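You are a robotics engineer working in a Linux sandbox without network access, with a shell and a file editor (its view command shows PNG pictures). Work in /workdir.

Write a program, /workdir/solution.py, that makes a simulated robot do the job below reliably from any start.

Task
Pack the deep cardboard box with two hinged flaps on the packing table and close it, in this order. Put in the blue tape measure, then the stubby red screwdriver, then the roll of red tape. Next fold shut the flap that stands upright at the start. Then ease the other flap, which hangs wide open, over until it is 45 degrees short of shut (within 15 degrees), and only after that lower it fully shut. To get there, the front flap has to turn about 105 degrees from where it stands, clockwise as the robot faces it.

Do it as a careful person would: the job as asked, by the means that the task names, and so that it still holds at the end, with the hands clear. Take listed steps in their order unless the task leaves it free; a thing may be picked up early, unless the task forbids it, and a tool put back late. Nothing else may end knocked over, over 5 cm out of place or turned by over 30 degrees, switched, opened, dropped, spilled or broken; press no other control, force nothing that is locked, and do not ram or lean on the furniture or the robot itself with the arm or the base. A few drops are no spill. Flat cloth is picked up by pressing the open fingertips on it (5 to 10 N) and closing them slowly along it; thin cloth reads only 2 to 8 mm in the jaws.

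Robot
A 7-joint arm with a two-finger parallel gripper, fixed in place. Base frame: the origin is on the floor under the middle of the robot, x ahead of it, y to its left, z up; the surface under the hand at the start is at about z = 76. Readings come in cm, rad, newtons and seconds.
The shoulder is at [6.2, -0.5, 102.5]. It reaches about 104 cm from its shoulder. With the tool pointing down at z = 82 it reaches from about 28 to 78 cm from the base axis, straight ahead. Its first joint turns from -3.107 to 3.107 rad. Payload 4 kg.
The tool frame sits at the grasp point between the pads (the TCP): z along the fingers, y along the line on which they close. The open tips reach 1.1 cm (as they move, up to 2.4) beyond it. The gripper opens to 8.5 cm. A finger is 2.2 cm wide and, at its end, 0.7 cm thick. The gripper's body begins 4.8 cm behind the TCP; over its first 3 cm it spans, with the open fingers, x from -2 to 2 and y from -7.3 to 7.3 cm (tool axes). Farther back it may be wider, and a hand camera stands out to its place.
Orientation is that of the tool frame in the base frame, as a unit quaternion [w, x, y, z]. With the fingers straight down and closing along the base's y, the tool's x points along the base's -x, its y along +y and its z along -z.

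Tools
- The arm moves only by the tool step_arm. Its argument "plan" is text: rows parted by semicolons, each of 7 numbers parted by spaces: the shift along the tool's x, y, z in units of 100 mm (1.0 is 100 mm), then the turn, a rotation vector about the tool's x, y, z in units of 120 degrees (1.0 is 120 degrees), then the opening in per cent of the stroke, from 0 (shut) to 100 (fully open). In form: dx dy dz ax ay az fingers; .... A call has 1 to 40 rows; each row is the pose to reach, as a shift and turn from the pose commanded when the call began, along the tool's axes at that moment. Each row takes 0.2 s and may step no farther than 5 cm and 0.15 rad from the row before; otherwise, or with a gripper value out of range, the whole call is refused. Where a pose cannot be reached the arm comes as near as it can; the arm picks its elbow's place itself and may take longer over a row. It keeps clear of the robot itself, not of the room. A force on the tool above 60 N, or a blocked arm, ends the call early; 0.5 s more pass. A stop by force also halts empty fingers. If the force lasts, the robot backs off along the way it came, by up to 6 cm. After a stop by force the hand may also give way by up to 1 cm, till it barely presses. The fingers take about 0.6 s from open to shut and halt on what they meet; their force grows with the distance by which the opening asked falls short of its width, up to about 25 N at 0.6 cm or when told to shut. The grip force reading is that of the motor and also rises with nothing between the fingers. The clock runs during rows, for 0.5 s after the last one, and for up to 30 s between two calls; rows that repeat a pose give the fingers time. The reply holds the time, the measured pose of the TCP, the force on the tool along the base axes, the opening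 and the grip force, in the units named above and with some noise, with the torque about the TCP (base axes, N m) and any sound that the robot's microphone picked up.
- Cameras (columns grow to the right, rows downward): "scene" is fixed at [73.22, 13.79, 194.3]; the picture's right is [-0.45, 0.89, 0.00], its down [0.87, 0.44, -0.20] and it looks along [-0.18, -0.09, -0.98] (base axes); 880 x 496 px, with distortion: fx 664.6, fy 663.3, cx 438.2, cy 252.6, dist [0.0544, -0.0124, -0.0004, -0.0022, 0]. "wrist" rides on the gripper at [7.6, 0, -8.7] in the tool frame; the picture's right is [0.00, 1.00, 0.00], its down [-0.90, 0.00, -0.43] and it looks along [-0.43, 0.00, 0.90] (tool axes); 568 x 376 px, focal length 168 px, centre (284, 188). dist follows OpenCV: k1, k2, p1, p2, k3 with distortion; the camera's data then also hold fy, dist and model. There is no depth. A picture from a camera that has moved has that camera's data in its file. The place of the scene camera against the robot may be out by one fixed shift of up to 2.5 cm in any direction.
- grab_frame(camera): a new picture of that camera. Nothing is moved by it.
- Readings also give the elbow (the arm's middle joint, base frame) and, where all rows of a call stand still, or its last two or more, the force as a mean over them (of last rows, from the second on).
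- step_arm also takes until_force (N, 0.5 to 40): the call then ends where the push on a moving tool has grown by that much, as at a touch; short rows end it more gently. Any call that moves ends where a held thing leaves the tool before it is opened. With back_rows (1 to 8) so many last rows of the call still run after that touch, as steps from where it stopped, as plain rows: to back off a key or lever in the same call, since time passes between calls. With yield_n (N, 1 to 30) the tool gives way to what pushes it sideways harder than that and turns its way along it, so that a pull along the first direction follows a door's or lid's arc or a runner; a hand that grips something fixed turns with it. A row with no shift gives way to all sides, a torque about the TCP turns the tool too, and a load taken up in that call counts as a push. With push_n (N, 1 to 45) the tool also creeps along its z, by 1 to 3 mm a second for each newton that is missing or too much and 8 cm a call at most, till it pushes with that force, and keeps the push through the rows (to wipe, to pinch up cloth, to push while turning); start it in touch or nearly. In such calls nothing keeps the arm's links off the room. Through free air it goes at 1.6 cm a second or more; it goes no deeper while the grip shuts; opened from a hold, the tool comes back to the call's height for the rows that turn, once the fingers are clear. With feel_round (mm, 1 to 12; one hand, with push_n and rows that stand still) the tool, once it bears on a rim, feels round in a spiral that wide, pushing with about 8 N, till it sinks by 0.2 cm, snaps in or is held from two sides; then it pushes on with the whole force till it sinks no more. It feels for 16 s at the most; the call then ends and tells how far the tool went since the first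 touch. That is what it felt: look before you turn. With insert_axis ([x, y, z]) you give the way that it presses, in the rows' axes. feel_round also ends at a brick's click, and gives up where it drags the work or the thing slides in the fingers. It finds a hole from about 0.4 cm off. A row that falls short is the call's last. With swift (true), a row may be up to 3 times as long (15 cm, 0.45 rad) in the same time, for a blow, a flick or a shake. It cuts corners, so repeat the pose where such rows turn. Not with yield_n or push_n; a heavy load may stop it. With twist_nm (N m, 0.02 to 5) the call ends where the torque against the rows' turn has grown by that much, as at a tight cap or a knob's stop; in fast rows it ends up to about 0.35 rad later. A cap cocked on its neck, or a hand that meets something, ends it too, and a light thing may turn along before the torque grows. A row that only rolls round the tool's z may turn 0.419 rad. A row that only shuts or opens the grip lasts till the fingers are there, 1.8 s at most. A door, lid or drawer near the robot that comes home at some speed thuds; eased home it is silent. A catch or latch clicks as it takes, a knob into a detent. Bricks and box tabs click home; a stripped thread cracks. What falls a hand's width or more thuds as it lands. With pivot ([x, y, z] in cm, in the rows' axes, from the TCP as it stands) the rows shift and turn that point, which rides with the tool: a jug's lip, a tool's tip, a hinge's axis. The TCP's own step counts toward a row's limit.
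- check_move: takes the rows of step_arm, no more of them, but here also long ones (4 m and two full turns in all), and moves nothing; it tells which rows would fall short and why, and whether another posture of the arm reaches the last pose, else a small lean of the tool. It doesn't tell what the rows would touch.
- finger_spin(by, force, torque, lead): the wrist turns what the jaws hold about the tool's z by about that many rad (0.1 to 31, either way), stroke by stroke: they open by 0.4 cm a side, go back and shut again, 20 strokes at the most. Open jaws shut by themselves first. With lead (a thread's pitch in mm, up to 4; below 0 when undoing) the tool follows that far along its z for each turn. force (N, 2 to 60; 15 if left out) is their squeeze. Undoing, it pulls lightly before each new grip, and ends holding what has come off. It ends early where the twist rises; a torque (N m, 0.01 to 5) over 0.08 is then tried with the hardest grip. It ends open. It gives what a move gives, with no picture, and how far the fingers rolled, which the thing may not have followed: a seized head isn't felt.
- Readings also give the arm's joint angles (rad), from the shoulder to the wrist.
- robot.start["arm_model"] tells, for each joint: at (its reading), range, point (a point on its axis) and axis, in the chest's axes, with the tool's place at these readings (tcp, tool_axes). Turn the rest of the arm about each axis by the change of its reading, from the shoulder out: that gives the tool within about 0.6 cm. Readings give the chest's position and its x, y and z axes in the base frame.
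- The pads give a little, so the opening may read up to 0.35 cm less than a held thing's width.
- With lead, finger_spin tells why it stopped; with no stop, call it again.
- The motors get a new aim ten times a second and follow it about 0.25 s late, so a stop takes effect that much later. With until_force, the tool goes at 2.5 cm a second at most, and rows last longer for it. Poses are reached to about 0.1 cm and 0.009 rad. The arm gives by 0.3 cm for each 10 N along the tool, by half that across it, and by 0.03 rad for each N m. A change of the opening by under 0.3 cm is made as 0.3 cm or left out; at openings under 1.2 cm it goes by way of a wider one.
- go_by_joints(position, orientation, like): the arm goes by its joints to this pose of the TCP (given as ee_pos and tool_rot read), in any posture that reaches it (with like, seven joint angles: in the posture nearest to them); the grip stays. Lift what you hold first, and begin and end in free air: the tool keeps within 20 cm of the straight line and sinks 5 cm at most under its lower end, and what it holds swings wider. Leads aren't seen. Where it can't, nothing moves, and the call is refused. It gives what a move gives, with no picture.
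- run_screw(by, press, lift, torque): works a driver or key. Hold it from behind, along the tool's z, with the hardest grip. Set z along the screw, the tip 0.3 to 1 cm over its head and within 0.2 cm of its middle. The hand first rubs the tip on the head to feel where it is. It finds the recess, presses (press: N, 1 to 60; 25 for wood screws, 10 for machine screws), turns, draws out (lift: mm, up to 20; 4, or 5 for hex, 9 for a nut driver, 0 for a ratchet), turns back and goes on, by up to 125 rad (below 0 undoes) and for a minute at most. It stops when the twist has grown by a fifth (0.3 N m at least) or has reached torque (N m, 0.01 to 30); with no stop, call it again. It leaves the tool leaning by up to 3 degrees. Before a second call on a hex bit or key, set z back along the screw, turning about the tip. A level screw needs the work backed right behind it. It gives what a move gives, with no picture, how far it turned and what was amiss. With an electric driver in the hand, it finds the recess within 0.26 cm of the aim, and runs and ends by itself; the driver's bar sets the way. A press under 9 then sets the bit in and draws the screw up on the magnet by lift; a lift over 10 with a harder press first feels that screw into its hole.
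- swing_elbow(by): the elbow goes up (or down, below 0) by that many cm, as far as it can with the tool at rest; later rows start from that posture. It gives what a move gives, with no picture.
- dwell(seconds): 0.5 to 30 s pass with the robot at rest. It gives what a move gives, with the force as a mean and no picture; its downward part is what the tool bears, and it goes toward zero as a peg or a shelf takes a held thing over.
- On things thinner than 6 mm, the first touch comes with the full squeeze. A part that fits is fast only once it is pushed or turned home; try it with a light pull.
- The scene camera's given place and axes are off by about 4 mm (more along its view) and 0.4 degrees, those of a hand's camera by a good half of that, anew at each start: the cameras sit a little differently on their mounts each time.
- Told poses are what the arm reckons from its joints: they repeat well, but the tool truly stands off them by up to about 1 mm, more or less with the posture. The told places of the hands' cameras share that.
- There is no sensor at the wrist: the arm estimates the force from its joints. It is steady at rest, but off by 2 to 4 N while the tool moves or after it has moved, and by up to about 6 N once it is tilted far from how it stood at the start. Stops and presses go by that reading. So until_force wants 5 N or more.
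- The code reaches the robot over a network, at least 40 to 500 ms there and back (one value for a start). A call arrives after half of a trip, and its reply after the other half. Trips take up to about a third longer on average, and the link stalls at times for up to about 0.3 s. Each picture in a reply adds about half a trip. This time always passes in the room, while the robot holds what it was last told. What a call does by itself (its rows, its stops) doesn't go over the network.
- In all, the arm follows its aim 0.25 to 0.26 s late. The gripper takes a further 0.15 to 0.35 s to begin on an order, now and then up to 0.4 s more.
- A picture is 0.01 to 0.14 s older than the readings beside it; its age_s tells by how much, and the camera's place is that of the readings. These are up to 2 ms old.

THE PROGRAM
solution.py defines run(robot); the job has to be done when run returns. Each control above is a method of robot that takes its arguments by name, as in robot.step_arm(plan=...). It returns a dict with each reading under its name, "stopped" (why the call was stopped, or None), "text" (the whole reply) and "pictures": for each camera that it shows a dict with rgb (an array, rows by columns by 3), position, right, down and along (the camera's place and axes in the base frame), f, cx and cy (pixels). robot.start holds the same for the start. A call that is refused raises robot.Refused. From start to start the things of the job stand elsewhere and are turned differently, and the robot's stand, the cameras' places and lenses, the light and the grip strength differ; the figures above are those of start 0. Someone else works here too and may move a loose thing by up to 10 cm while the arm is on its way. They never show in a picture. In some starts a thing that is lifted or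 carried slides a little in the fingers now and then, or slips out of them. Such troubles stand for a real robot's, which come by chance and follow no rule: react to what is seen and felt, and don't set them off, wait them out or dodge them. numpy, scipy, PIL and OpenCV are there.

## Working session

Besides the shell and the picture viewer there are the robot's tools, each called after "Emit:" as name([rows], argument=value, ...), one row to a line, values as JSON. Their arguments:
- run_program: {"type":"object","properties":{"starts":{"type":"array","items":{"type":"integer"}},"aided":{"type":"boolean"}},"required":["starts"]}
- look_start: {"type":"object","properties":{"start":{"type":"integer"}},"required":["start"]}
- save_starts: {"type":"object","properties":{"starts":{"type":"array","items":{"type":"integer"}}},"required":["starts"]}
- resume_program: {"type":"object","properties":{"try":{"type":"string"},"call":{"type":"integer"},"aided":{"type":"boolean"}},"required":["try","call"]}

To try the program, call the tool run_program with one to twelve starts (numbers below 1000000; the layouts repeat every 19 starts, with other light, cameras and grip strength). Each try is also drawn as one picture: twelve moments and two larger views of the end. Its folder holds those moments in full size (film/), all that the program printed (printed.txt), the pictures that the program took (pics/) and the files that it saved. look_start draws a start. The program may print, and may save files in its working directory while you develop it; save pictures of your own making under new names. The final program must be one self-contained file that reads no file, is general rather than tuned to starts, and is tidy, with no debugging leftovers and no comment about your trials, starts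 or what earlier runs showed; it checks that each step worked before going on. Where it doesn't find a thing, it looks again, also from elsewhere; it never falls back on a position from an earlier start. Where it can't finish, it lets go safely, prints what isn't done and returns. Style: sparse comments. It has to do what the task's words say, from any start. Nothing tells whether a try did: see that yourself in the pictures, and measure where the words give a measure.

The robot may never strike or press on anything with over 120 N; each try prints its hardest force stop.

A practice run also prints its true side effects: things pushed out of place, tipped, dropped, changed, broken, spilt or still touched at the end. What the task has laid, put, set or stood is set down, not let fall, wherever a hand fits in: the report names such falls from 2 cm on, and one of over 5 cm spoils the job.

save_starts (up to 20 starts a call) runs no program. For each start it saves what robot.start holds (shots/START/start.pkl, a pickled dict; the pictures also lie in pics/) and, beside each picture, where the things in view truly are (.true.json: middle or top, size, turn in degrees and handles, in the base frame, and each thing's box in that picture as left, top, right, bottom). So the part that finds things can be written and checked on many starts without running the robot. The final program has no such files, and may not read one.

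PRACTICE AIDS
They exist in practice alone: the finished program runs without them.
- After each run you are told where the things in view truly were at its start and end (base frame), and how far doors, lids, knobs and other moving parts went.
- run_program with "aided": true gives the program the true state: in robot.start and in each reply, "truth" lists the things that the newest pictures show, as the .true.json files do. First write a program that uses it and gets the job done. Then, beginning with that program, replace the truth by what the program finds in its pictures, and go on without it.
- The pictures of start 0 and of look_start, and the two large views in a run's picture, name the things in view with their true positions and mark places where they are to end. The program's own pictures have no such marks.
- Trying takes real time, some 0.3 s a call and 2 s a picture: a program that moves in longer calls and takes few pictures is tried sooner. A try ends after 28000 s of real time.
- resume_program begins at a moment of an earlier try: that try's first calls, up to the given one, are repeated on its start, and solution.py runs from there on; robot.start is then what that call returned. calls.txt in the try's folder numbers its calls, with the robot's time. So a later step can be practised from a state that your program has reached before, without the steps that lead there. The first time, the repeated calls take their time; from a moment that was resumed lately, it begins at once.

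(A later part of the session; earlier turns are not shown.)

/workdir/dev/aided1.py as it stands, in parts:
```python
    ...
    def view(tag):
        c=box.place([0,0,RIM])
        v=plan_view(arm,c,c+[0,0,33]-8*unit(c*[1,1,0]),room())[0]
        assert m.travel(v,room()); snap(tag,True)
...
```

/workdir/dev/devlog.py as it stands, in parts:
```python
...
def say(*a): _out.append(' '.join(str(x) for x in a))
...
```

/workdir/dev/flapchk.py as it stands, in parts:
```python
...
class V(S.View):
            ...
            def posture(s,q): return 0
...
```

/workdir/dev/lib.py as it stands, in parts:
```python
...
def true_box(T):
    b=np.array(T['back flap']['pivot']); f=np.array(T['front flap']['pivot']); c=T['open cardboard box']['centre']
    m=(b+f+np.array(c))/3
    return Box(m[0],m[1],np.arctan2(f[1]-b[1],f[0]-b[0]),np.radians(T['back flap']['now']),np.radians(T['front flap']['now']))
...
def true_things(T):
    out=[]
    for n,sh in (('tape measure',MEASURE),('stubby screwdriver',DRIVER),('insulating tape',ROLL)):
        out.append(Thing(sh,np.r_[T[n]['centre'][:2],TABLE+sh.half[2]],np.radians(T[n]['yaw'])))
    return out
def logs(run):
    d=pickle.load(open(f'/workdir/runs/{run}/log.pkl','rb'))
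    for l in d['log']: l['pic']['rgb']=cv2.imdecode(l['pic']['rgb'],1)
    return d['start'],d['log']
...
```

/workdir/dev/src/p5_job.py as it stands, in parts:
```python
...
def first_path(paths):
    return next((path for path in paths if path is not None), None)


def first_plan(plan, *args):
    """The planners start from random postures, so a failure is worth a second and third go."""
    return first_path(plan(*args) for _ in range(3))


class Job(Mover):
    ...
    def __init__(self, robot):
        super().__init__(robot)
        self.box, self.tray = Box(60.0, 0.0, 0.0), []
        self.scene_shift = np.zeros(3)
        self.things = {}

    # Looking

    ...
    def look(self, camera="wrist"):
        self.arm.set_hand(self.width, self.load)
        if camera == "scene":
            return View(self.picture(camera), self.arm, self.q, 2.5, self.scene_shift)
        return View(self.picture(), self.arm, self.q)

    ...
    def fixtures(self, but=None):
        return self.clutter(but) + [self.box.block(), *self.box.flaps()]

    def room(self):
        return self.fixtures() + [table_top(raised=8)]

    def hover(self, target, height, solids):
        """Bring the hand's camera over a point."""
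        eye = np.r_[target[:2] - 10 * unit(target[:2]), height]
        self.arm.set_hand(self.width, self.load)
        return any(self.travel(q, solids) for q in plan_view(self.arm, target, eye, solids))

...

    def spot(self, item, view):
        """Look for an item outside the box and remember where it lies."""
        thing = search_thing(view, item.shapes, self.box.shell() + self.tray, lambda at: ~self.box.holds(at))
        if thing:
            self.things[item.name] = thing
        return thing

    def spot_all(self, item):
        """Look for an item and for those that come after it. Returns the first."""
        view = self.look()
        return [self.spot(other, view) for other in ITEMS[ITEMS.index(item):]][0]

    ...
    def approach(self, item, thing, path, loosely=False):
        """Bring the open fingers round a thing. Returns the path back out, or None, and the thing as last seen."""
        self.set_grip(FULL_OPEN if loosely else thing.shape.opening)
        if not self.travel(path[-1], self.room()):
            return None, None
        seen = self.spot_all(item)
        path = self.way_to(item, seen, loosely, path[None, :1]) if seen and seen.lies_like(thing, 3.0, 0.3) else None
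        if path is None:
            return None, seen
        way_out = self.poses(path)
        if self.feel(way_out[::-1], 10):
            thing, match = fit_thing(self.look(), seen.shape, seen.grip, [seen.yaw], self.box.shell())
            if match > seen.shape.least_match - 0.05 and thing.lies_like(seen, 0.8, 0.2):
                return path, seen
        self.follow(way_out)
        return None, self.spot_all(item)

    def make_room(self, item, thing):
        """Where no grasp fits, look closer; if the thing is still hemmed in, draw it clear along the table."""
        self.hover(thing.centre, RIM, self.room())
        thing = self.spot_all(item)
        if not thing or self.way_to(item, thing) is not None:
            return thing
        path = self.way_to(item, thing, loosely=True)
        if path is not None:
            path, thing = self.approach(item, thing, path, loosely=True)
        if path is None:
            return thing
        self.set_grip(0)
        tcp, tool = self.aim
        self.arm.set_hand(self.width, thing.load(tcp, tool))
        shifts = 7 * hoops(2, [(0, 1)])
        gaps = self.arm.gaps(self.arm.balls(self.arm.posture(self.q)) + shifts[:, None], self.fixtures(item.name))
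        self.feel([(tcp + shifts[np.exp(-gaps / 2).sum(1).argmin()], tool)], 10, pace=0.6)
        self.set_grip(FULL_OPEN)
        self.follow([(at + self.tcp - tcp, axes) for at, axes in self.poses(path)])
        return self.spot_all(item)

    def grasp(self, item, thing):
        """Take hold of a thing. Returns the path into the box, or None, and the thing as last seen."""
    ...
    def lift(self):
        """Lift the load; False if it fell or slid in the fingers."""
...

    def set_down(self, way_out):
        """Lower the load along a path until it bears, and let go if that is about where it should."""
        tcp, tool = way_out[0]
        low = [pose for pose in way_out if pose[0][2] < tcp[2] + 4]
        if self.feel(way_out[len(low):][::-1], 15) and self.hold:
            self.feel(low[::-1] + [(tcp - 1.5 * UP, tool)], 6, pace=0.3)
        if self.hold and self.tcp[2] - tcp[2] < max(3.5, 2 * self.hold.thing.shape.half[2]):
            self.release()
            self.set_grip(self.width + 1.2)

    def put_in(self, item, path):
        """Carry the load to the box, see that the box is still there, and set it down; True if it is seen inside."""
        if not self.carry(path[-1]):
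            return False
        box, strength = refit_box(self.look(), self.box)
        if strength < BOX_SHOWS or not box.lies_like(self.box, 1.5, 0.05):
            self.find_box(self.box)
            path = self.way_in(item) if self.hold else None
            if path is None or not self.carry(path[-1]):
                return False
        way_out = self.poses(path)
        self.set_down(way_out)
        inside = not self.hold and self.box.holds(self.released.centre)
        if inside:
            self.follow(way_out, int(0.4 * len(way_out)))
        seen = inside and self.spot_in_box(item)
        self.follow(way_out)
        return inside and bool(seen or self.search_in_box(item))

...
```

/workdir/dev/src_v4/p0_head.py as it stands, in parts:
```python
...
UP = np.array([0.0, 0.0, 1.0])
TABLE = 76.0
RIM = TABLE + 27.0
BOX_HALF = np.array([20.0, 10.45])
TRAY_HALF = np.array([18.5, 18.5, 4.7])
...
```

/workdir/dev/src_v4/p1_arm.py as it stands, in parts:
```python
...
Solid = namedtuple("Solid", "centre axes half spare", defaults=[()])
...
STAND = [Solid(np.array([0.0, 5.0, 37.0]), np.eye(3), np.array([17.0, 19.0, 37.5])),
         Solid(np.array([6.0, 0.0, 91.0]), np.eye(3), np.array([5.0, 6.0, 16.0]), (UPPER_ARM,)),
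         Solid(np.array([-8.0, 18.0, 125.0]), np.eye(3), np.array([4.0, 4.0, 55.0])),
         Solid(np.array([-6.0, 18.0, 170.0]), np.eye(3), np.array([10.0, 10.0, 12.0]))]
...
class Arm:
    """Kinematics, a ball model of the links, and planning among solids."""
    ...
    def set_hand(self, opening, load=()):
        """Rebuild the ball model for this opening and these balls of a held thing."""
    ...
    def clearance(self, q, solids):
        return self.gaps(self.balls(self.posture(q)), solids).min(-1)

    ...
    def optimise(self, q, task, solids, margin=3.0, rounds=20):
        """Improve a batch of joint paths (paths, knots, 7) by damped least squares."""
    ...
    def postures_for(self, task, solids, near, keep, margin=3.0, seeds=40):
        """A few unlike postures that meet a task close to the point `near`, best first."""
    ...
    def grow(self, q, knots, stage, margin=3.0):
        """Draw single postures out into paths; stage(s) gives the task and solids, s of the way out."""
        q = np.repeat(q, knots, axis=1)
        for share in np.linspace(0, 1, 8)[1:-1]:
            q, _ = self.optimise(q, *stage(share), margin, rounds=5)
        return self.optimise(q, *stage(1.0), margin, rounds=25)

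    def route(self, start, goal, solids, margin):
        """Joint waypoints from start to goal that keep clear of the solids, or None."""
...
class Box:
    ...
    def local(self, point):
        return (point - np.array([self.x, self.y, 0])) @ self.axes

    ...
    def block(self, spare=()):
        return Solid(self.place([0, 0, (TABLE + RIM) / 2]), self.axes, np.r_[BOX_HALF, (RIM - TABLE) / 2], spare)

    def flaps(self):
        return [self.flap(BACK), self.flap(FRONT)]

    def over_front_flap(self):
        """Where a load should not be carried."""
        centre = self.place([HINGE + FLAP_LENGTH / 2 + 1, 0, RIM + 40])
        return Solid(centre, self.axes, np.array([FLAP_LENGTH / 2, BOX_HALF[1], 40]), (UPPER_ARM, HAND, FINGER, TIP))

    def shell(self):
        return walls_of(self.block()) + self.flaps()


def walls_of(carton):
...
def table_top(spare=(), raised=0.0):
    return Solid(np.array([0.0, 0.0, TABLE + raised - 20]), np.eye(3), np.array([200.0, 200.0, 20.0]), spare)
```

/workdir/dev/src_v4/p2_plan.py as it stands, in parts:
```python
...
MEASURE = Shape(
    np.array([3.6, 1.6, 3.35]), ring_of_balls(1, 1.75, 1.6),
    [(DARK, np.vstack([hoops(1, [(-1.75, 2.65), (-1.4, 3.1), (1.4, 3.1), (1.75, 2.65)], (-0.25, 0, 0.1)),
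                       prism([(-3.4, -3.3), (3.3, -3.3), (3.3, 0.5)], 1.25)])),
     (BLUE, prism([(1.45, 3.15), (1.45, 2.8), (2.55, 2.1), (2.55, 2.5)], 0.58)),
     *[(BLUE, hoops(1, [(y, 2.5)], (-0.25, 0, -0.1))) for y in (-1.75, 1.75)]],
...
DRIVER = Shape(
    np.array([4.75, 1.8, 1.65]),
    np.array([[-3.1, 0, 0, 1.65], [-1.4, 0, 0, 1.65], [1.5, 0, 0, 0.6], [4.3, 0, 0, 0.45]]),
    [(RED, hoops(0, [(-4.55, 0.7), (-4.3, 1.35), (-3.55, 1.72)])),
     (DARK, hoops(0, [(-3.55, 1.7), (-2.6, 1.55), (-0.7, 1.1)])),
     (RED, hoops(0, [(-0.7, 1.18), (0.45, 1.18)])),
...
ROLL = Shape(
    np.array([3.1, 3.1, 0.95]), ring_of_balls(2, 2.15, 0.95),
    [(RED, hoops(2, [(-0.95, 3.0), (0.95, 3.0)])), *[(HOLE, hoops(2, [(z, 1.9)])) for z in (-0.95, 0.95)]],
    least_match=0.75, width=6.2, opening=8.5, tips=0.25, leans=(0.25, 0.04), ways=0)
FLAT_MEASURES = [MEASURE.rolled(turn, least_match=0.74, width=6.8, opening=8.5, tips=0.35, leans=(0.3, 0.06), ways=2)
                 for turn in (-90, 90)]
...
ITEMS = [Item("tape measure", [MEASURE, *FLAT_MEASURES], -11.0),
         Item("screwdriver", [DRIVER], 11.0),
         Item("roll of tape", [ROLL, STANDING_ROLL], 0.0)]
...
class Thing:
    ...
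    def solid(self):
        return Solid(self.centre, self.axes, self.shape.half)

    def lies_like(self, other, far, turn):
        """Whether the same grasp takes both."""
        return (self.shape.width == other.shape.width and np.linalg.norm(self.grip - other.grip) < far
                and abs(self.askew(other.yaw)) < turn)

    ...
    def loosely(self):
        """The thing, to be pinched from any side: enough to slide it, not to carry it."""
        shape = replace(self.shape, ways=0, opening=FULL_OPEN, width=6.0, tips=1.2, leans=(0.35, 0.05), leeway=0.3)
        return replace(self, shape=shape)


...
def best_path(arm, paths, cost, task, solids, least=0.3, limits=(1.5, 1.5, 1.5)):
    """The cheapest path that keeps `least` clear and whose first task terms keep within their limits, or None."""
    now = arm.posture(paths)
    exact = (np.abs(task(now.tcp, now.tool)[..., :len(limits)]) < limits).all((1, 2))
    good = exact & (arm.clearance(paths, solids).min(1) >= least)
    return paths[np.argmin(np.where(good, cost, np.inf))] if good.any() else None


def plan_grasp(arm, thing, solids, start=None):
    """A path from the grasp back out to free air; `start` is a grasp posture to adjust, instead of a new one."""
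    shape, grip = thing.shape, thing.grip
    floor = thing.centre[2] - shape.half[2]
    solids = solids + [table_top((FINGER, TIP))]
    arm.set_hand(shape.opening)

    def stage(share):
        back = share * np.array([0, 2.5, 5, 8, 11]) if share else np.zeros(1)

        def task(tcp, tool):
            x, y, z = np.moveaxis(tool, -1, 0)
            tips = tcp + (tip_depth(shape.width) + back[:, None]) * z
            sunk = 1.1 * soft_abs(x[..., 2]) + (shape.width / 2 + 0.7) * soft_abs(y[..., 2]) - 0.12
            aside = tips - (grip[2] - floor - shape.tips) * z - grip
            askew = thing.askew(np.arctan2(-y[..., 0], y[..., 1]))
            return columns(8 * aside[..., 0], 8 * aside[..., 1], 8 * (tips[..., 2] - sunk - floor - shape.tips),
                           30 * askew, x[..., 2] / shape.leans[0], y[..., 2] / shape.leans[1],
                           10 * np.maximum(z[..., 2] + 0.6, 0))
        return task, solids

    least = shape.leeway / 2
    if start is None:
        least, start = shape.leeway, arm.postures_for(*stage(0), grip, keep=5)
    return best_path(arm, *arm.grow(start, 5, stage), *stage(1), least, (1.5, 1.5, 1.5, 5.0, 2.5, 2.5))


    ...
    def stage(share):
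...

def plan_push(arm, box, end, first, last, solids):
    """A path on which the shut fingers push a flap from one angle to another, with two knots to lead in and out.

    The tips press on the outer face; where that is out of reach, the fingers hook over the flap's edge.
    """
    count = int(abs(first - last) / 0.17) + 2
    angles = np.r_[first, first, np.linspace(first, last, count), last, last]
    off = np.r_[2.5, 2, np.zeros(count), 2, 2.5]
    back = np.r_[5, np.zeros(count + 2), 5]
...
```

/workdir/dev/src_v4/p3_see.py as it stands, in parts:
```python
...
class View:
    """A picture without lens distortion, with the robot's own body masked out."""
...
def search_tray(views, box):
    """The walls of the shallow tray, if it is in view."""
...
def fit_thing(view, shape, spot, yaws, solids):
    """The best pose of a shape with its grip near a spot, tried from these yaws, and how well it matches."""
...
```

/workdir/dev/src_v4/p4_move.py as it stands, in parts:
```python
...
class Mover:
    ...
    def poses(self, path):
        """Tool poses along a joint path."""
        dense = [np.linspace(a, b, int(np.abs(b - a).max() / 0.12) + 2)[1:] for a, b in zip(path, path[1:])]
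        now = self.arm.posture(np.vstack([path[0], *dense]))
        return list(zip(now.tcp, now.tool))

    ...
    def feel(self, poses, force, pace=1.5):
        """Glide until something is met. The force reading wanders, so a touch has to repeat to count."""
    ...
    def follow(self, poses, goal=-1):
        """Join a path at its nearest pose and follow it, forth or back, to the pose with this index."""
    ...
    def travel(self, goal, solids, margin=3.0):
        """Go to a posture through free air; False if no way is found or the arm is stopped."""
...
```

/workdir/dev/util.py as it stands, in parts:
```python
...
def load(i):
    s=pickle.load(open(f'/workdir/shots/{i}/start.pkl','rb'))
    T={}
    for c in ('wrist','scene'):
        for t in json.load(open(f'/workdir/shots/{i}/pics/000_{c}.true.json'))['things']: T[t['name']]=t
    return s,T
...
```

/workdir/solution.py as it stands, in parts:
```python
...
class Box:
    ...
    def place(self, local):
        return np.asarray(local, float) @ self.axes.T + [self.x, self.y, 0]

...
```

View /tmp/a.png

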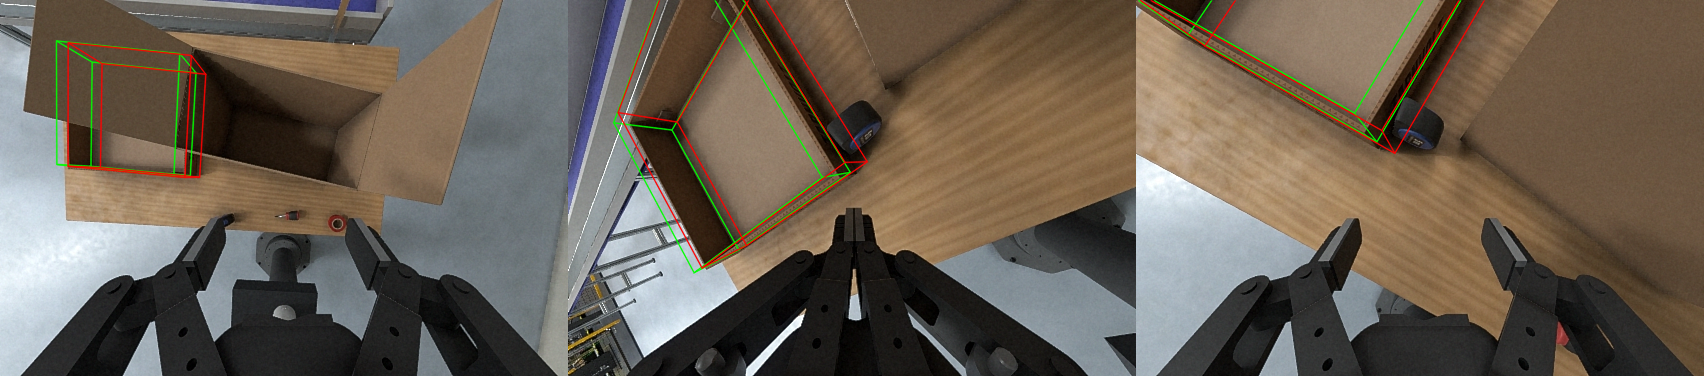

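```bash
cd /workdir/dev; export OMP_NUM_THREADS=1; python - <<'E'
import glob,pickle,json,re
for f in sorted(glob.glob('/workdir/runs/0*/log.pkl')):
    try: d=pickle.load(open(f,'rb'))
    except Exception as e: continue
    if not isinstance(d,dict) or not d.get('log'): continue
    l=d['log'][-1]
    T=l.get('truth') if isinstance(l,dict) else None
    if not isinstance(T,dict): continue
    ex=[(k,v['centre'],v['size'],v['yaw']) for k,v in T.items() if k not in('tape measure', 'open cardboard box', 'stubby screwdriver', 'insulating tape', 'back flap', 'front flap')]
    if ex: print(f.split('/')[3],int(re.search(r'start(\d+)',f)[1])%19,ex)
E
grep -l tray /workdir/shots/*/pics/*.true.json 2>/dev/null | head; cat tray0.py | head -30; cat util.py
```

```text
005_start0 0 [('small cardboard tray', [56.8, 54.0, 79.6], [38.5, 38.5, 7.2], -90.0)]
006_start11 11 [('small cardboard tray', [70.0, 55.4, 79.6], [38.5, 38.5, 7.2], -90.0)]
006_start5 5 [('small cardboard tray', [112.4, -10.0, 79.6], [38.5, 38.5, 7.2], 180.0)]
006_start6 6 [('small cardboard tray', [109.5, 0.0, 79.6], [38.5, 38.5, 7.2], 180.0)]
010_start0 0 [('small cardboard tray', [56.8, 54.0, 79.6], [38.5, 38.5, 7.2], -90.0)]
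010_start5 5 [('small cardboard tray', [112.4, -10.0, 79.6], [38.5, 38.5, 7.2], 180.0)]
010_start6 6 [('small cardboard tray', [109.5, 0.0, 79.6], [38.5, 38.5, 7.2], 180.0)]
011_start1 1 [('small cardboard tray', [108.5, -10.0, 79.6], [38.5, 38.5, 7.2], 180.0)]
011_start10 10 [('small cardboard tray', [103.8, -10.0, 79.6], [38.5, 38.5, 7.2], 180.0)]
011_start2 2 [('small cardboard tray', [70.2, 64.0, 79.6], [38.5, 38.5, 7.2], -90.0)]
011_start3 3 [('small cardboard tray', [61.4, 54.0, 79.6], [38.5, 38.5, 7.2], -90.0)]
011_start4 4 [('small cardboard tray', [75.0, 56.0, 79.6], [38.5, 38.5, 7.2], -90.0)]
011_start8 8 [('small cardboard tray', [80.0, 61.0, 79.6], [38.5, 38.5, 7.2], -90.0)]
011_start9 9 [('small cardboard tray', [83.3, 69.0, 79.6], [38.5, 38.5, 7.2], -90.0)]
014_start1 1 [('small cardboard tray', [108.5, -10.0, 79.6], [38.5, 38.5, 7.2], 180.0)]
014_start11 11 [('small cardboard tray', [70.0, 55.4, 79.6], [38.5, 38.5, 7.2], -90.0)]
014_start12 12 [('small cardboard tray', [60.0, 79.4, 79.6], [38.5, 38.5, 7.2], -90.0)]
014_start15 15 [('small cardboard tray', [67.9, 69.0, 79.6], [38.5, 38.5, 7.2], -90.0)]
014_start16 16 [('small cardboard tray', [69.2, 29.0, 79.6], [38.5, 38.5, 7.2], -90.0)]
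014_start17 17 [('small cardboard tray', [74.7, 59.0, 79.6], [38.5, 38.5, 7.2], -90.0)]
014_start18 18 [('small cardboard tray', [80.0, 55.3, 79.6], [38.5, 38.5, 7.2], -90.0)]
014_start4 4 [('small cardboard tray', [75.0, 56.0, 79.6], [38.5, 38.5, 7.2], -90.0)]
015_start18 18 [('small cardboard tray', [80.0, 55.3, 79.6], [38.5, 38.5, 7.2], -90.0)]
015_start19 0 [('small cardboard tray', [56.8, 54.0, 79.6], [38.5, 38.5, 7.2], -90.0)]
015_start21 2 [('small cardboard tray', [70.2, 64.0, 79.6], [38.5, 38.5, 7.2], -90.0)]
015_start22 3 [('small cardboard tray', [61.4, 54.0, 79.6], [38.5, 38.5, 7.2], -90.0)]
015_start24 5 [('small cardboard tray', [112.4, -10.0, 79.6], [38.5, 38.5, 7.2], 180.0)]
015_start25 6 [('small cardboard tray', [109.5, 0.0, 79.6], [38.5, 38.5, 7.2], 180.0)]
015_start27 8 [('small cardboard tray', [80.0, 61.0, 79.6], [38.5, 38.5, 7.2], -90.0)]
015_start28 9 [('small cardboard tray', [83.3, 69.0, 79.6], [38.5, 38.5, 7.2], -90.0)]
019_start19 0 [('small cardboard tray', [56.8, 54.0, 79.6], [38.5, 38.5, 7.2], -90.0)]
019_start21 2 [('small cardboard tray', [70.2, 64.0, 79.6], [38.5, 38.5, 7.2], -90.0)]
019_start22 3 [('small cardboard tray', [61.4, 54.0, 79.6], [38.5, 38.5, 7.2], -90.0)]
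020_start30 11 [('small cardboard tray', [70.0, 55.4, 79.6], [38.5, 38.5, 7.2], -90.0)]
020_start31 12 [('small cardboard tray', [60.0, 79.4, 79.6], [38.5, 38.5, 7.2], -90.0)]
020_start34 15 [('small cardboard tray', [67.9, 69.0, 79.6], [38.5, 38.5, 7.2], -90.0)]
020_start35 16 [('small cardboard tray', [69.2, 29.0, 79.6], [38.5, 38.5, 7.2], -90.0)]
021_start41 3 [('small cardboard tray', [61.4, 54.0, 79.6], [38.5, 38.5, 7.2], -90.0)]
023_start49 11 [('small cardboard tray', [70.0, 55.4, 79.6], [38.5, 38.5, 7.2], -90.0)]
023_start50 12 [('small cardboard tray', [60.0, 79.4, 79.6], [38.5, 38.5, 7.2], -90.0)]
023_start53 15 [('small cardboard tray', [67.9, 69.0, 79.6], [38.5, 38.5, 7.2], -90.0)]
023_start54 16 [('small cardboard tray', [69.2, 29.0, 79.6], [38.5, 38.5, 7.2], -90.0)]
023_start55 17 [('small cardboard tray', [74.7, 59.0, 79.6], [38.5, 38.5, 7.2], -90.0)]
023_start56 18 [('small cardboard tray', [80.0, 55.3, 79.6], [38.5, 38.5, 7.2], -90.0)]
023_start57 0 [('small cardboard tray', [56.8, 54.0, 79.6], [38.5, 38.5, 7.2], -90.0)]
023_start58 1 [('small cardboard tray', [108.5, -10.0, 79.6], [38.5, 38.5, 7.2], 180.0)]
023_start59 2 [('small cardboard tray', [70.2, 64.0, 79.6], [38.5, 38.5, 7.2], -90.0)]
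023_start60 3 [('small cardboard tray', [61.4, 54.0, 79.6], [38.5, 38.5, 7.2], -90.0)]
024_start61 4 [('small cardboard tray', [75.0, 56.0, 79.6], [38.5, 38.5, 7.2], -90.0)]
024_start62 5 [('small cardboard tray', [112.4, -10.0, 79.6], [38.5, 38.5, 7.2], 180.0)]
024_start63 6 [('small cardboard tray', [109.5, 0.0, 79.6], [38.5, 38.5, 7.2], 180.0)]
024_start65 8 [('small cardboard tray', [80.0, 61.0, 79.6], [38.5, 38.5, 7.2], -90.0)]
024_start66 9 [('small cardboard tray', [83.3, 69.0, 79.6], [38.5, 38.5, 7.2], -90.0)]
024_start68 11 [('small cardboard tray', [70.0, 55.4, 79.6], [38.5, 38.5, 7.2], -90.0)]
024_start69 12 [('small cardboard tray', [60.0, 79.4, 79.6], [38.5, 38.5, 7.2], -90.0)]
025_start72 15 [('small cardboard tray', [67.9, 69.0, 79.6], [38.5, 38.5, 7.2], -90.0)]
025_start73 16 [('small cardboard tray', [69.2, 29.0, 79.6], [38.5, 38.5, 7.2], -90.0)]
025_start74 17 [('small cardboard tray', [74.7, 59.0, 79.6], [38.5, 38.5, 7.2], -90.0)]
025_start75 18 [('small cardboard tray', [80.0, 55.3, 79.6], [38.5, 38.5, 7.2], -90.0)]
025_start76 0 [('small cardboard tray', [56.8, 54.0, 79.6], [38.5, 38.5, 7.2], -90.0)]
025_start77 1 [('small cardboard tray', [108.5, -10.0, 79.6], [38.5, 38.5, 7.2], -180.0)]
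025_start78 2 [('small cardboard tray', [70.2, 64.0, 79.6], [38.5, 38.5, 7.2], -90.0)]
025_start79 3 [('small cardboard tray', [61.4, 54.0, 79.6], [38.5, 38.5, 7.2], -90.0)]
025_start80 4 [('small cardboard tray', [75.0, 56.0, 79.6], [38.5, 38.5, 7.2], -90.0)]
025_start81 5 [('small cardboard tray', [112.4, -10.0, 79.6], [38.5, 38.5, 7.2], -180.0)]
025_start82 6 [('small cardboard tray', [109.5, 0.0, 79.6], [38.5, 38.5, 7.2], 180.0)]
026_start84 8 [('small cardboard tray', [80.0, 61.0, 79.6], [38.5, 38.5, 7.2], -90.0)]
026_start85 9 [('small cardboard tray', [83.3, 69.0, 79.6], [38.5, 38.5, 7.2], -90.0)]
026_start87 11 [('small cardboard tray', [70.0, 55.4, 79.6], [38.5, 38.5, 7.2], -90.0)]
026_start88 12 [('small cardboard tray', [60.0, 79.4, 79.6], [38.5, 38.5, 7.2], -90.0)]
026_start91 15 [('small cardboard tray', [67.9, 69.0, 79.6], [38.5, 38.5, 7.2], -90.0)]
026_start92 16 [('small cardboard tray', [69.2, 29.0, 79.6], [38.5, 38.5, 7.2], -90.0)]
026_start93 17 [('small cardboard tray', [74.7, 59.0, 79.6], [38.5, 38.5, 7.2], -90.0)]
026_start94 18 [('small cardboard tray', [80.0, 55.3, 79.6], [38.5, 38.5, 7.2], -90.0)]
027_start11 11 [('small cardboard tray', [70.0, 55.4, 79.6], [38.5, 38.5, 7.2], -90.0)]
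028_start11 11 [('small cardboard tray', [70.0, 55.4, 79.6], [38.5, 38.5, 7.2], -90.0)]
028_start8 8 [('small cardboard tray', [80.0, 61.0, 79.6], [38.5, 38.5, 7.2], -90.0)]
031_start103 8 [('small cardboard tray', [80.0, 61.0, 79.6], [38.5, 38.5, 7.2], -90.0)]
031_start57 0 [('small cardboard tray', [56.8, 54.0, 79.6], [38.5, 38.5, 7.2], -90.0)]
031_start66 9 [('small cardboard tray', [83.3, 69.0, 79.6], [38.5, 38.5, 7.2], -90.0)]
031_start76 0 [('small cardboard tray', [56.8, 54.0, 79.6], [38.5, 38.5, 7.2], -90.0)]
032_start110 15 [('small cardboard tray', [67.9, 69.0, 79.6], [38.5, 38.5, 7.2], -90.0)]
032_start111 16 [('small cardboard tray', [69.2, 29.0, 79.6], [38.5, 38.5, 7.2], -90.0)]
032_start112 17 [('small cardboard tray', [74.7, 59.0, 79.6], [38.5, 38.5, 7.2], -90.0)]
032_start113 18 [('small cardboard tray', [79.8, 56.5, 79.6], [38.5, 38.5, 7.2], -92.0)]
032_start114 0 [('small cardboard tray', [56.8, 54.0, 79.6], [38.5, 38.5, 7.2], -90.0)]
032_start115 1 [('small cardboard tray', [108.5, -10.0, 79.6], [38.5, 38.5, 7.2], 180.0)]
032_start116 2 [('small cardboard tray', [70.2, 64.0, 79.6], [38.5, 38.5, 7.2], -90.0)]
032_start117 3 [('small cardboard tray', [61.4, 54.0, 79.6], [38.5, 38.5, 7.2], -90.0)]
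032_start118 4 [('small cardboard tray', [75.0, 56.0, 79.6], [38.5, 38.5, 7.2], -90.0)]
032_start125 11 [('small cardboard tray', [70.0, 55.4, 79.6], [38.5, 38.5, 7.2], -90.0)]
032_start141 8 [('small cardboard tray', [80.0, 61.0, 79.6], [38.5, 38.5, 7.2], -90.0)]
from lib import *
ims=[]
for i in (2,12,15,23,26,28,31,32,35,22,7,34):
    s,T=load(i); arm=Arm(s); tb=true_box(T); q=np.array(s['joint angles'])
    v=View(s['pictures']['scene'],arm,q,2.5)
    b,st,dz=search_box(v,tb,True); v.eye=v.eye+[tb.x-b.x,tb.y-b.y,-dz-1.3]
    so=[tb.block()]+tb.flaps(); best=None
    for half in ([17,17],[19,17],[18,16],[20,18]):
      for g in rim_guesses(v,np.array(half),TABLE+10,v.brown()-v.shaded_brown(),4):
        def sc(ps,blur):
            out=[]
            for p in ps:
                L,W=edge_points(carton_lines(p[3:5],TABLE+p[5])); A=level_axes(p[2]); P=L@A.T+[*p[:2],0]
                blk=Solid(np.r_[p[:2],TABLE+p[5]/2],A,np.r_[p[3:5],p[5]/2])
                walls=[Solid(blk.centre+sg*A[:,ax]*(blk.half[ax]-.2),A,np.where(np.arange(3)==ax,.2,blk.half)) for ax in(0,1) for sg in(-1,1)]
                m=v.shows(P,so+walls); out.append(v.edge_strength(P,W@A.T,blur)@m/(m.sum()+25))
            return np.array(out)
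        p=np.r_[g[0],g[1],g[3],half,10.]
        for bl in (3,1.5,.6): p,st=climb(lambda ps:sc(ps,bl),p,bl*np.array([.3,.3,.012,.3,.3,.5]),3)
        if best is None or st>best[0]: best=(st,p)
    print(i,'%.2f'%best[0],best[1].round(2)); p=best[1]
    pic=dict(s['pictures']['scene']); pic['position']=v.eye; im=pic['rgb'][...,::-1].copy()
    draw_solid(im,pic,Solid(np.r_[p[:2],TABLE+p[5]/2],level_axes(p[2]),np.r_[p[3:5],p[5]/2]),(0,255,0)); ims.append(lab(cv2.resize(im,None,fx=.7,fy=.7,interpolation=cv2.INTER_AREA),i))
sheet(ims,3)
import json,pickle,numpy as np,cv2
from scipy.spatial.transform import Rotation as R
np.set_printoptions(precision=3,suppress=True,linewidth=200)
def load(i):
    s=pickle.load(open(f'/workdir/shots/{i}/start.pkl','rb'))
    T={}
    for c in ('wrist','scene'):
        for t in json.load(open(f'/workdir/shots/{i}/pics/000_{c}.true.json'))['things']: T[t['name']]=t
    return s,T
def proj(p,X):
    X=np.atleast_2d(X)-p['position']
    z=X@p['along']; x=X@p['right']/z; y=X@p['down']/z
    d=p.get('dist')
    if d is not None:
        r2=x*x+y*y; k=1+d[0]*r2+d[1]*r2**2+d[4]*r2**3
        x,y=x*k+2*d[2]*x*y+d[3]*(r2+2*x*x), y*k+d[2]*(r2+2*y*y)+2*d[3]*x*y
    return np.c_[p['f']*x+p['cx'],p.get('fy',p['f'])*y+p['cy']]
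def qmat(q): return R.from_quat([*q[1:],q[0]]).as_matrix()
```

```bash
cd /workdir/dev; export OMP_NUM_THREADS=1; sed -i 's/^TRAY_HALF = .*/TRAY_HALF = np.array([19.25, 19.25, 3.6])/' src/p0_head.py; cat > t_tray.py <<'E'
from lib import *
import sys,os,re,collections
TR={0:(56.8,54),1:(108.5,-10),2:(70.2,64),3:(61.4,54),4:(75,56),5:(112.4,-10),6:(109.5,0),8:(80,61),9:(83.3,69),10:(103.8,-10),11:(70,55.4),12:(60,79.4),15:(67.9,69),16:(69.2,29),17:(74.7,59),18:(80,55.3)}
D=collections.defaultdict(list)
for run in sorted(os.listdir('/workdir/runs')):
    if not run.startswith(tuple(sys.argv[1:])): continue
    k=int(run.split('start')[1])%19
    start,log=logs(run); arm=Arm(start); txt=open(f'/workdir/runs/{run}/dev.txt').read()
    shift=np.array([float(x) for x in re.search(r'shift \[(.*?)\]',txt)[1].split()])
    w=[l for l in log if l['tag']=='find_box' and l['n']<20][-1]; s=[l for l in log if l['tag']=='survey'][-1]
    box=true_box(s['truth'])
    vs=[View(s['pic'],arm,np.array(s['state']['joint angles']),2.5,shift),View(w['pic'],arm,np.array(w['state']['joint angles']))]
    t=search_tray(vs,box)
    if not t: D[k].append('none'); continue
    c=np.mean([x.centre for x in t],0)[:2]
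    D[k].append('%.1f,%.1f'%tuple(c-TR[k]) if k in TR else '(%.0f,%.0f)'%tuple(c))
for k in sorted(D): print(k,' '.join(D[k]))
E
(python t_tray.py 024 025 > /tmp/t1.txt & python t_tray.py 026 032 023 > /tmp/t2.txt; wait); join -a1 -a2 <(sort /tmp/t1.txt) <(sort /tmp/t2.txt) | sort -n; python t_113.py | sed -n '2,20p' | grep -v "None"
```

```text
0 none -0.1,-0.3 none
1 0.3,-0.4 -0.7,0.6 -0.4,-0.3
2 -0.4,-0.1 -0.3,-0.9 0.1,-1.0
3 1.2,-1.3 0.6,-0.2 -0.3,-0.4
4 0.4,0.2 0.4,-0.6 0.2,-0.8
5 -0.7,0.3 -0.4,0.1
6 none none
7 (82,-86) (82,-86)
8 0.1,0.4 0.6,-1.1 0.5,-0.7 0.4,-0.4
9 0.8,-4.5 0.6,-1.6
10 -0.1,0.2 -0.3,0.0 none
11 1.5,-0.9 0.2,-0.1 -0.2,-1.2 0.5,-0.5
12 -0.2,0.2 0.8,-0.2 0.2,-0.3
13 (91,70) (92,70) (91,68)
14 none none (82,89)
15 1.3,-1.7 1.3,-1.7 0.4,-0.0 0.8,-0.9 0.4,-0.5
16 -0.5,0.9 -0.3,-1.0 -1.0,0.4 -0.7,0.2
17 0.2,-2.2 0.1,-0.5 -0.0,-0.5 0.5,-1.3
18 0.7,-0.7 0.6,-0.6 -0.2,-0.6 none
5 wrist find_box (array([80.2, 54.9, 79.6]), 90) 0.8s
8 wrist pack:measure (array([80.1, 55.3, 79.6]), 0) 0.7s
25 wrist make_room:measure (array([79.6, 55.6, 79.6]), 87) 0.7s
34 wrist make_room:measure (array([79.8, 56.6, 79.6]), 88) 0.6s
36 wrist make_room:measure (array([80.1, 55.4, 79.6]), 88) 0.6s
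38 wrist make_room:measure (array([79.6, 55.8, 79.6]), 88) 0.6s
[np.float64(1.6), np.float64(1.6), np.float64(1.6)]
[np.float64(1.7), np.float64(1.7), np.float64(1.7)]
```

```bash
cd /workdir/dev; export OMP_NUM_THREADS=1; python - <<'E'
p='src/p2_plan.py'; s=open(p).read()
s=s.replace('def plan_grasp(arm, thing, solids, start=None):','def plan_grasp(arm, thing, solids, start, margin):')
s=s.replace('arm.postures_for(*stage(0), grip, keep=5)\n    return best_path(arm, *arm.grow(start, 5, stage), *stage(1), least,','arm.postures_for(*stage(0), grip, 5, margin)\n    return best_path(arm, *arm.grow(start, 5, stage, margin), *stage(1), least,')
open(p,'w').write(s)
E
cat > t_land.py <<'E'
# random landings near the box or the tray: which can be grasped, by margin
from lib import *
import sys,collections
TR={0:(56.8,54),1:(108.5,-10),2:(70.2,64),3:(61.4,54),4:(75,56),5:(112.4,-10),6:(109.5,0),8:(80,61),9:(83.3,69),10:(103.8,-10),11:(70,55.4),12:(60,79.4),15:(67.9,69),16:(69.2,29),17:(74.7,59),18:(80,55.3)}
rng=np.random.default_rng(int(sys.argv[1])); C=collections.Counter()
shapes=dict(M=MEASURE,F=FLAT_MEASURES[0],D=DRIVER,R=ROLL)
for it in range(int(sys.argv[2])):
    k=rng.choice(list(TR)); s,T=load(k); arm=Arm(s); box=true_box(T); n=rng.choice(list(shapes)); sh=shapes[n]
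    tray=Solid(np.r_[TR[k],TABLE+3.6],np.eye(3),TRAY_HALF); solids=STAND+walls_of(tray)+[box.block(),*box.flaps()]
    src=np.array(T[dict(M='tape measure',F='tape measure',D='stubby screwdriver',R='insulating tape')[n]]['centre'][:2])
    while True:
        c=src+rng.uniform()*([box.x,box.y]-src)+rng.normal(0,9,2)
        th=Thing(sh,np.r_[c,TABLE+sh.half[2]],rng.uniform(-3.2,3.2)); B=th.load(np.zeros(3),np.eye(3))
        g=min((np.linalg.norm(np.maximum(np.abs((B[:,:3]-o.centre)@o.axes)-o.half,0),axis=1)-B[:,3]).min() for o in (tray,box.block()))
        if 0<g<5 and np.hypot(*c)<78: break
    r=[]
    for t in (th,th.loosely()):
        a=first_path(plan_grasp(arm,t,solids,None,3.0) for _ in range(3)) is not None
        b=a or first_path(plan_grasp(arm,t,solids,None,m) for m in (2.0,1.3)) is not None
        r.append('old' if a else 'new' if b else '-')
        if a: break
    C[n,*r]+=1
    if r==['-','-']: print(k,n,'gap %.1f'%g,box.local(th.centre)[:2].round(),end='; ')
print(); print(sorted((' '.join(map(str,k)),v) for k,v in C.items()))
E
(timeout 560 python t_land.py 1 120 > /tmp/t1.txt & timeout 560 python t_land.py 2 120 > /tmp/t2.txt; wait); cat /tmp/t1.txt /tmp/t2.txt
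```

```text
[('D - old', 8), ('D old', 19), ('F - old', 2), ('F old', 28), ('M - old', 14), ('M old', 24), ('R old', 25)]
6 F gap 0.0 [23.  5.]; 
[('D - old', 7), ('D old', 22), ('F - -', 1), ('F - old', 1), ('F old', 18), ('M - old', 12), ('M old', 28), ('R old', 31)]
```

```bash
cd /workdir/dev; export OMP_NUM_THREADS=1; cp src_v4/p2_plan.py src/p2_plan.py; python - <<'E'
p='src/p5_job.py'; s=open(p).read()
s=s.replace('''        self.things = {}

''','''        self.things, self.doubted = {}, None

''',1)
old=s[s.index("        way_out = self.poses(path)\n        if self.feel(way_out[::-1], 10):"):s.index("    def make_room")]
new='''        way_out = self.poses(path)
        if self.feel(way_out[::-1], 10) and self.between_fingers(seen):
            return path, seen
        self.follow(way_out)
        return None, self.spot_all(item)

    def between_fingers(self, thing):
        """Whether a thing is still there. One that was doubted and then seen unmoved from above is believed."""
        seen, match = fit_thing(self.look(), thing.shape, thing.grip, [thing.yaw], self.box.shell())
        if match > thing.shape.least_match - 0.05 and seen.lies_like(thing, 1.0, 0.2):
            return True
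        doubted, self.doubted = self.doubted, thing
        return bool(doubted) and doubted.lies_like(thing, 0.6, 0.2)

'''
s=s.replace(old,new)
s=s.replace('''        self.hover(thing.centre, RIM, self.room())
        thing = self.spot_all(item)
''','''        self.hover(thing.centre, RIM, self.room())
        self.tray = search_tray([self.look()], self.box) or self.tray
        thing = self.spot_all(item)
''')
s=s.replace('''    def set_down(self, way_out):''','''    def bring_near(self, goal):
        """Keep the load low over the table as far as the foot of the box, and raise it there."""
        solids = self.fixtures() + [self.box.over_front_flap()]
        self.arm.set_hand(self.width, self.load)
        for q in plan_low_way(self.arm, self.q, goal, solids):
            if not (self.hold and self.travel(q, solids + [table_top()])):
                return

    def set_down(self, way_out):''')
s=s.replace('''        if not self.carry(path[-1]):
            return False
        box, strength''','''        self.bring_near(path[-1])
        if not self.carry(path[-1]):
            return False
        box, strength''')
open(p,'w').write(s)
p='src/p2_plan.py'; s=open(p).read()
s=s.replace('''def plan_push(''','''def plan_low_way(arm, start, goal, solids):
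    """Two postures between these: level with the start and as near the goal as the solids allow, then over that."""
    def posture_at(q, point, weights):
        def task(tcp, tool):
            return np.concatenate([weights * (tcp - point), 4 * (tool[..., 2] + UP)], -1)
        return arm.optimise(q[None, None], task, solids, margin=8.0)[0][0, 0]

    here, there = arm.posture(np.array([start, goal])).tcp
    low = posture_at(start, np.r_[there[:2], here[2] - 3], np.array([0.2, 0.2, 3]))
    return low, posture_at((low + goal) / 2, np.r_[arm.posture(low).tcp[:2], there[2]], 1.0)


def plan_push(''')
open(p,'w').write(s)
E
cat > t_low.py <<'E'
# the carry of each thing, old and new: path length high up outside the box, and how far from the box that is
from lib import *
import sys
TR={0:(56.8,54),1:(108.5,-10),2:(70.2,64),3:(61.4,54),4:(75,56),5:(112.4,-10),6:(109.5,0),8:(80,61),9:(83.3,69),10:(103.8,-10),11:(70,55.4),12:(60,79.4),15:(67.9,69),16:(69.2,29),17:(74.7,59),18:(80,55.3),13:(91,70),14:(81,89),7:(82,-86)}
def dense(route): return np.vstack([np.linspace(a,b,30) for a,b in zip(route,route[1:])])
def stats(arm,box,q,low):
    p=arm.posture(q).tcp; d=np.r_[0,np.linalg.norm(np.diff(p,axis=0),axis=1)]; L=box.local(p)
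    out=np.linalg.norm(np.maximum(np.abs(L[:,:2])-BOX_HALF,0),axis=1); hi=(p[:,2]>low+14)&(out>0)
    return 'len %3.0f high %3.0f far %2.0f jt %.1f'%(d.sum(),d[hi].sum(),out[hi].max() if hi.any() else 0,np.abs(np.diff(q,axis=0)).max(1).sum())
for k in eval(sys.argv[1]):
    s,T=load(k); arm=Arm(s); box=true_box(T); things=true_things(T); tray=walls_of(Solid(np.r_[TR[k],TABLE+3.6],np.eye(3),TRAY_HALF))
    for i in eval(sys.argv[2]):
        th=things[i]; clutter=STAND+tray+[t.solid() for t in things[i+1:]]; fx=clutter+[box.block(),*box.flaps()]
        g=first_plan(plan_grasp,arm,th,fx); P=arm.posture(g[0]); ld=th.load(P.tcp,P.tool)
        w=first_plan(plan_set_down,arm,box,th.shape,ld,P.tool[2],clutter,ITEMS[i].slot,0.5)
        arm.set_hand(th.shape.width,ld); room=fx+[table_top(raised=8)]; so=fx+[box.over_front_flap()]
        def carry(a): return first_path(arm.route(a,w[-1],x,m) for x,m in ((room+[box.over_front_flap()],5.0),(room,3.0)))
        old=dense(carry(g[-1])); a,b=plan_low_way(arm,g[-1],w[-1],so)
        rs=[arm.route(g[-1],a,so+[table_top()],3.0),arm.route(a,b,so+[table_top()],3.0),carry(b)]
        if any(r is None for r in rs): print(k,i,'route failed',[r is None for r in rs]); continue
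        print('%2d'%k,i,stats(arm,box,old,P.tcp[2]),'|',stats(arm,box,np.vstack([dense(r) for r in rs]),P.tcp[2]),[len(r)-1 for r in rs],'gap %.1f %.1f'%tuple(arm.clearance(np.array([a,b]),so)),'floor %.1f'%arm.clearance(dense(rs[0]),[table_top()]).min())
E
python t_low.py "range(10)" "[1]" > /tmp/t1.txt & python t_low.py "range(10,19)" "[1]" > /tmp/t2.txt; wait; cat /tmp/t1.txt /tmp/t2.txt
```

```text
 0 1 len  58 high  36 far 28 jt 1.6 | len  72 high  28 far  9 jt 1.9 [1, 2, 2] gap 4.9 7.5 floor 7.8
 1 1 len  63 high  51 far 15 jt 1.7 | len 128 high  87 far 14 jt 3.5 [1, 3, 1] gap 4.3 9.1 floor 6.1
 2 1 len  52 high  33 far 16 jt 2.4 | len  64 high  28 far 12 jt 2.7 [1, 3, 2] gap 4.9 7.6 floor 7.8
 3 1 len  60 high  39 far 19 jt 1.3 | len  83 high  29 far 11 jt 4.2 [1, 4, 2] gap 4.9 8.0 floor 7.8
 4 1 len  50 high  32 far 15 jt 1.2 | len  67 high  30 far 11 jt 2.4 [1, 4, 2] gap 4.9 7.4 floor 7.8
 5 1 len  64 high  40 far 19 jt 1.5 | len  85 high  32 far 13 jt 4.3 [3, 4, 2] gap 4.9 7.7 floor 6.4
 6 1 len  63 high  39 far 29 jt 3.0 | len  80 high  29 far  9 jt 3.0 [1, 1, 2] gap 4.1 8.8 floor 7.9
 7 1 len  89 high  65 far 19 jt 1.5 | len 144 high  61 far 17 jt 4.1 [1, 5, 3] gap 3.5 0.8 floor 7.7
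 8 1 len  55 high  36 far 24 jt 2.6 | len  71 high  28 far 11 jt 3.3 [1, 4, 2] gap 4.5 8.9 floor 7.7
 9 1 len  73 high  46 far 29 jt 3.2 | len  79 high  30 far  9 jt 3.4 [1, 3, 2] gap 4.2 9.5 floor 7.9
10 1 route failed [False, True, False]
11 1 len  78 high  43 far 30 jt 1.8 | len  86 high  29 far 12 jt 3.3 [1, 4, 2] gap 4.9 7.6 floor 7.8
12 1 len  57 high  33 far 19 jt 1.5 | len  75 high  32 far 11 jt 3.3 [1, 3, 3] gap 4.8 7.6 floor 7.4
13 1 len  49 high  38 far 20 jt 1.2 | len  64 high  33 far 13 jt 2.0 [1, 1, 1] gap 4.6 4.7 floor 7.7
14 1 len  51 high  32 far 21 jt 1.1 | len  64 high  30 far  9 jt 2.1 [1, 1, 3] gap 4.2 6.8 floor 7.9
15 1 len  63 high  39 far 22 jt 1.9 | len  86 high  29 far 12 jt 4.3 [4, 4, 2] gap 4.4 8.8 floor 5.7
16 1 len  58 high  36 far 22 jt 1.9 | len  78 high  28 far 10 jt 3.1 [1, 3, 2] gap 4.4 8.5 floor 7.3
17 1 len  80 high  59 far 32 jt 3.2 | len  97 high  31 far 14 jt 4.2 [1, 3, 2] gap 4.9 7.7 floor 7.8
18 1 len  55 high  30 far 17 jt 1.5 | len  75 high  30 far 11 jt 3.5 [1, 3, 2] gap 4.5 8.8 floor 7.7
```

```bash
cd /workdir/dev; export OMP_NUM_THREADS=1; cp src_v4/p2_plan.py src/p2_plan.py; python - <<'E'
p='src/p5_job.py'; s=open(p).read()
s=s.replace(s[s.index('    def bring_near'):s.index('    def set_down')],'').replace('        self.bring_near(path[-1])\n','')
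open(p,'w').write(s)
E
diff -r src_v4 src; cat > t_tray2.py <<'E'
from lib import *
import os
TR={0:(56.8,54),1:(108.5,-10),2:(70.2,64),3:(61.4,54),4:(75,56),5:(112.4,-10),6:(109.5,0),8:(80,61),9:(83.3,69),10:(103.8,-10),11:(70,55.4),12:(60,79.4),15:(67.9,69),16:(69.2,29),17:(74.7,59),18:(80,55.3),13:(91,70),14:(81,89),7:(82,-86)}
o=[]
for run in sorted(os.listdir('/workdir/runs')):
    if run[:3]<'020' or not os.path.exists(f'/workdir/runs/{run}/dev.txt') or 'make_room' not in open(f'/workdir/runs/{run}/dev.txt').read(): continue
    start,log=logs(run); arm=Arm(start); k=int(run.split('start')[1])%19
    for l in [l for l in log if l['tag'].startswith('make_room')][:3]:
        arm.set_hand(l['state']['gripper_width'])
        t=search_tray([View(l['pic'],arm,np.array(l['state']['joint angles']))],true_box(l['truth']))
        o.append('%d:%s'%(k,'%.1f'%np.linalg.norm(np.mean([x.centre for x in t],0)[:2]-TR[k]) if t else '-'))
print(' '.join(o))
E
python t_tray2.py
```

```text
diff -r src_v4/p0_head.py src/p0_head.py
17c17
< TRAY_HALF = np.array([18.5, 18.5, 4.7])
---
> TRAY_HALF = np.array([19.25, 19.25, 3.6])
diff -r src_v4/p5_job.py src/p5_job.py
20c20
<         self.things = {}
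---
>         self.things, self.doubted = {}, None
107,108c107,108
<     def locate(self, item):
<         """Look for an item from here, then from over the places where it may be."""
---
>     def sightings(self, item):
>         """Look for an item from here, then from over the places where it may be. A far sighting may be false."""
113,116c113,116
<                 thing = self.spot(item, self.look("scene")) or self.spot(item, self.look())
<                 if thing:
<                     return thing
<         return None
---
>                 for view in (self.look("scene"), self.look()):
>                     if self.spot(item, view):
>                         yield self.things[item.name]
>                         self.things.pop(item.name, None)
138,141c138,139
<         if self.feel(way_out[::-1], 10):
<             thing, match = fit_thing(self.look(), seen.shape, seen.grip, [seen.yaw], self.box.shell())
<             if match > seen.shape.least_match - 0.05 and thing.lies_like(seen, 0.8, 0.2):
<                 return path, seen
---
>         if self.feel(way_out[::-1], 10) and self.between_fingers(seen):
>             return path, seen
144a143,150
>     def between_fingers(self, thing):
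>         """Whether a thing is still there. One that was doubted and then seen unmoved from above is believed."""
>         seen, match = fit_thing(self.look(), thing.shape, thing.grip, [thing.yaw], self.box.shell())
>         if match > thing.shape.least_match - 0.05 and seen.lies_like(thing, 1.0, 0.2):
>             return True
>         doubted, self.doubted = self.doubted, thing
>         return bool(doubted) and doubted.lies_like(thing, 0.6, 0.2)
> 
147a154
>         self.tray = search_tray([self.look()], self.box) or self.tray
240,241c247,249
<         for _ in range(16):
<             thing = thing or self.locate(item)
---
>         sightings = self.sightings(item)
>         for _ in range(30):
>             thing = thing or next(sightings, None)
254c262
<                 self.things[item.name], thing = self.released, None
---
>                 self.things[item.name], thing, sightings = self.released, None, self.sightings(item)
18:- 18:- 18:- 2:- 2:0.5 8:- 8:- 8:- 3:94.7 3:- 3:- 18:0.5 18:- 8:70.4 8:- 8:- 8:- 8:- 8:- 18:0.6 18:1.3 18:0.1
```

```bash
cd /workdir/dev; export OMP_NUM_THREADS=1; python - <<'E'
p='src/p5_job.py'; s=open(p).read()
s=s.replace("        self.tray = search_tray([self.look()], self.box) or self.tray\n","        self.refit_tray()\n")
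s=s.replace('''    def spot(self, item, view):''','''    def refit_tray(self):
        """Correct the place of a known tray from a closer view."""
        seen = search_tray([self.look()], self.box)
        shifts = [new.centre - old.centre for new, old in zip(seen, self.tray)]
        if shifts and np.linalg.norm(np.mean(shifts, 0)) < 7:
            self.tray = seen

    def spot(self, item, view):''')
open(p,'w').write(s)
E
cat > inj_tray.py <<'E'

# put the measure down end-on against the tray's wall, then start over
_pack=Job.pack
def _by_tray(self,item):
    if item is ITEMS[0]:
        th=self.things[item.name]; path,th=self.grasp(item,th); self.lift()
        to=Thing(MEASURE,np.array([65.5,32.0,TABLE+3.35]),np.radians(92)); self.arm.set_hand(4)
        way=first_plan(plan_grasp,self.arm,to,self.fixtures(item.name)); self.carry(way[-1]); self.set_down(self.poses(way)); self.follow(self.poses(way))
        self.tray=[w._replace(centre=w.centre-[0,4.0,0]) for w in self.tray]; say('INJECT tray off by 4')
        self.hover(self.box.place([0,0,RIM]),RIM+36,self.room())
        _pack(self,item)
Job.pack=_by_tray
Job.fold=lambda *a:None
E
cat src/p*.py devlog.py inj_tray.py > ../solution.py; python -c "compile(open('/workdir/solution.py').read(),'s','exec')"
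```

```text
(no output)
```

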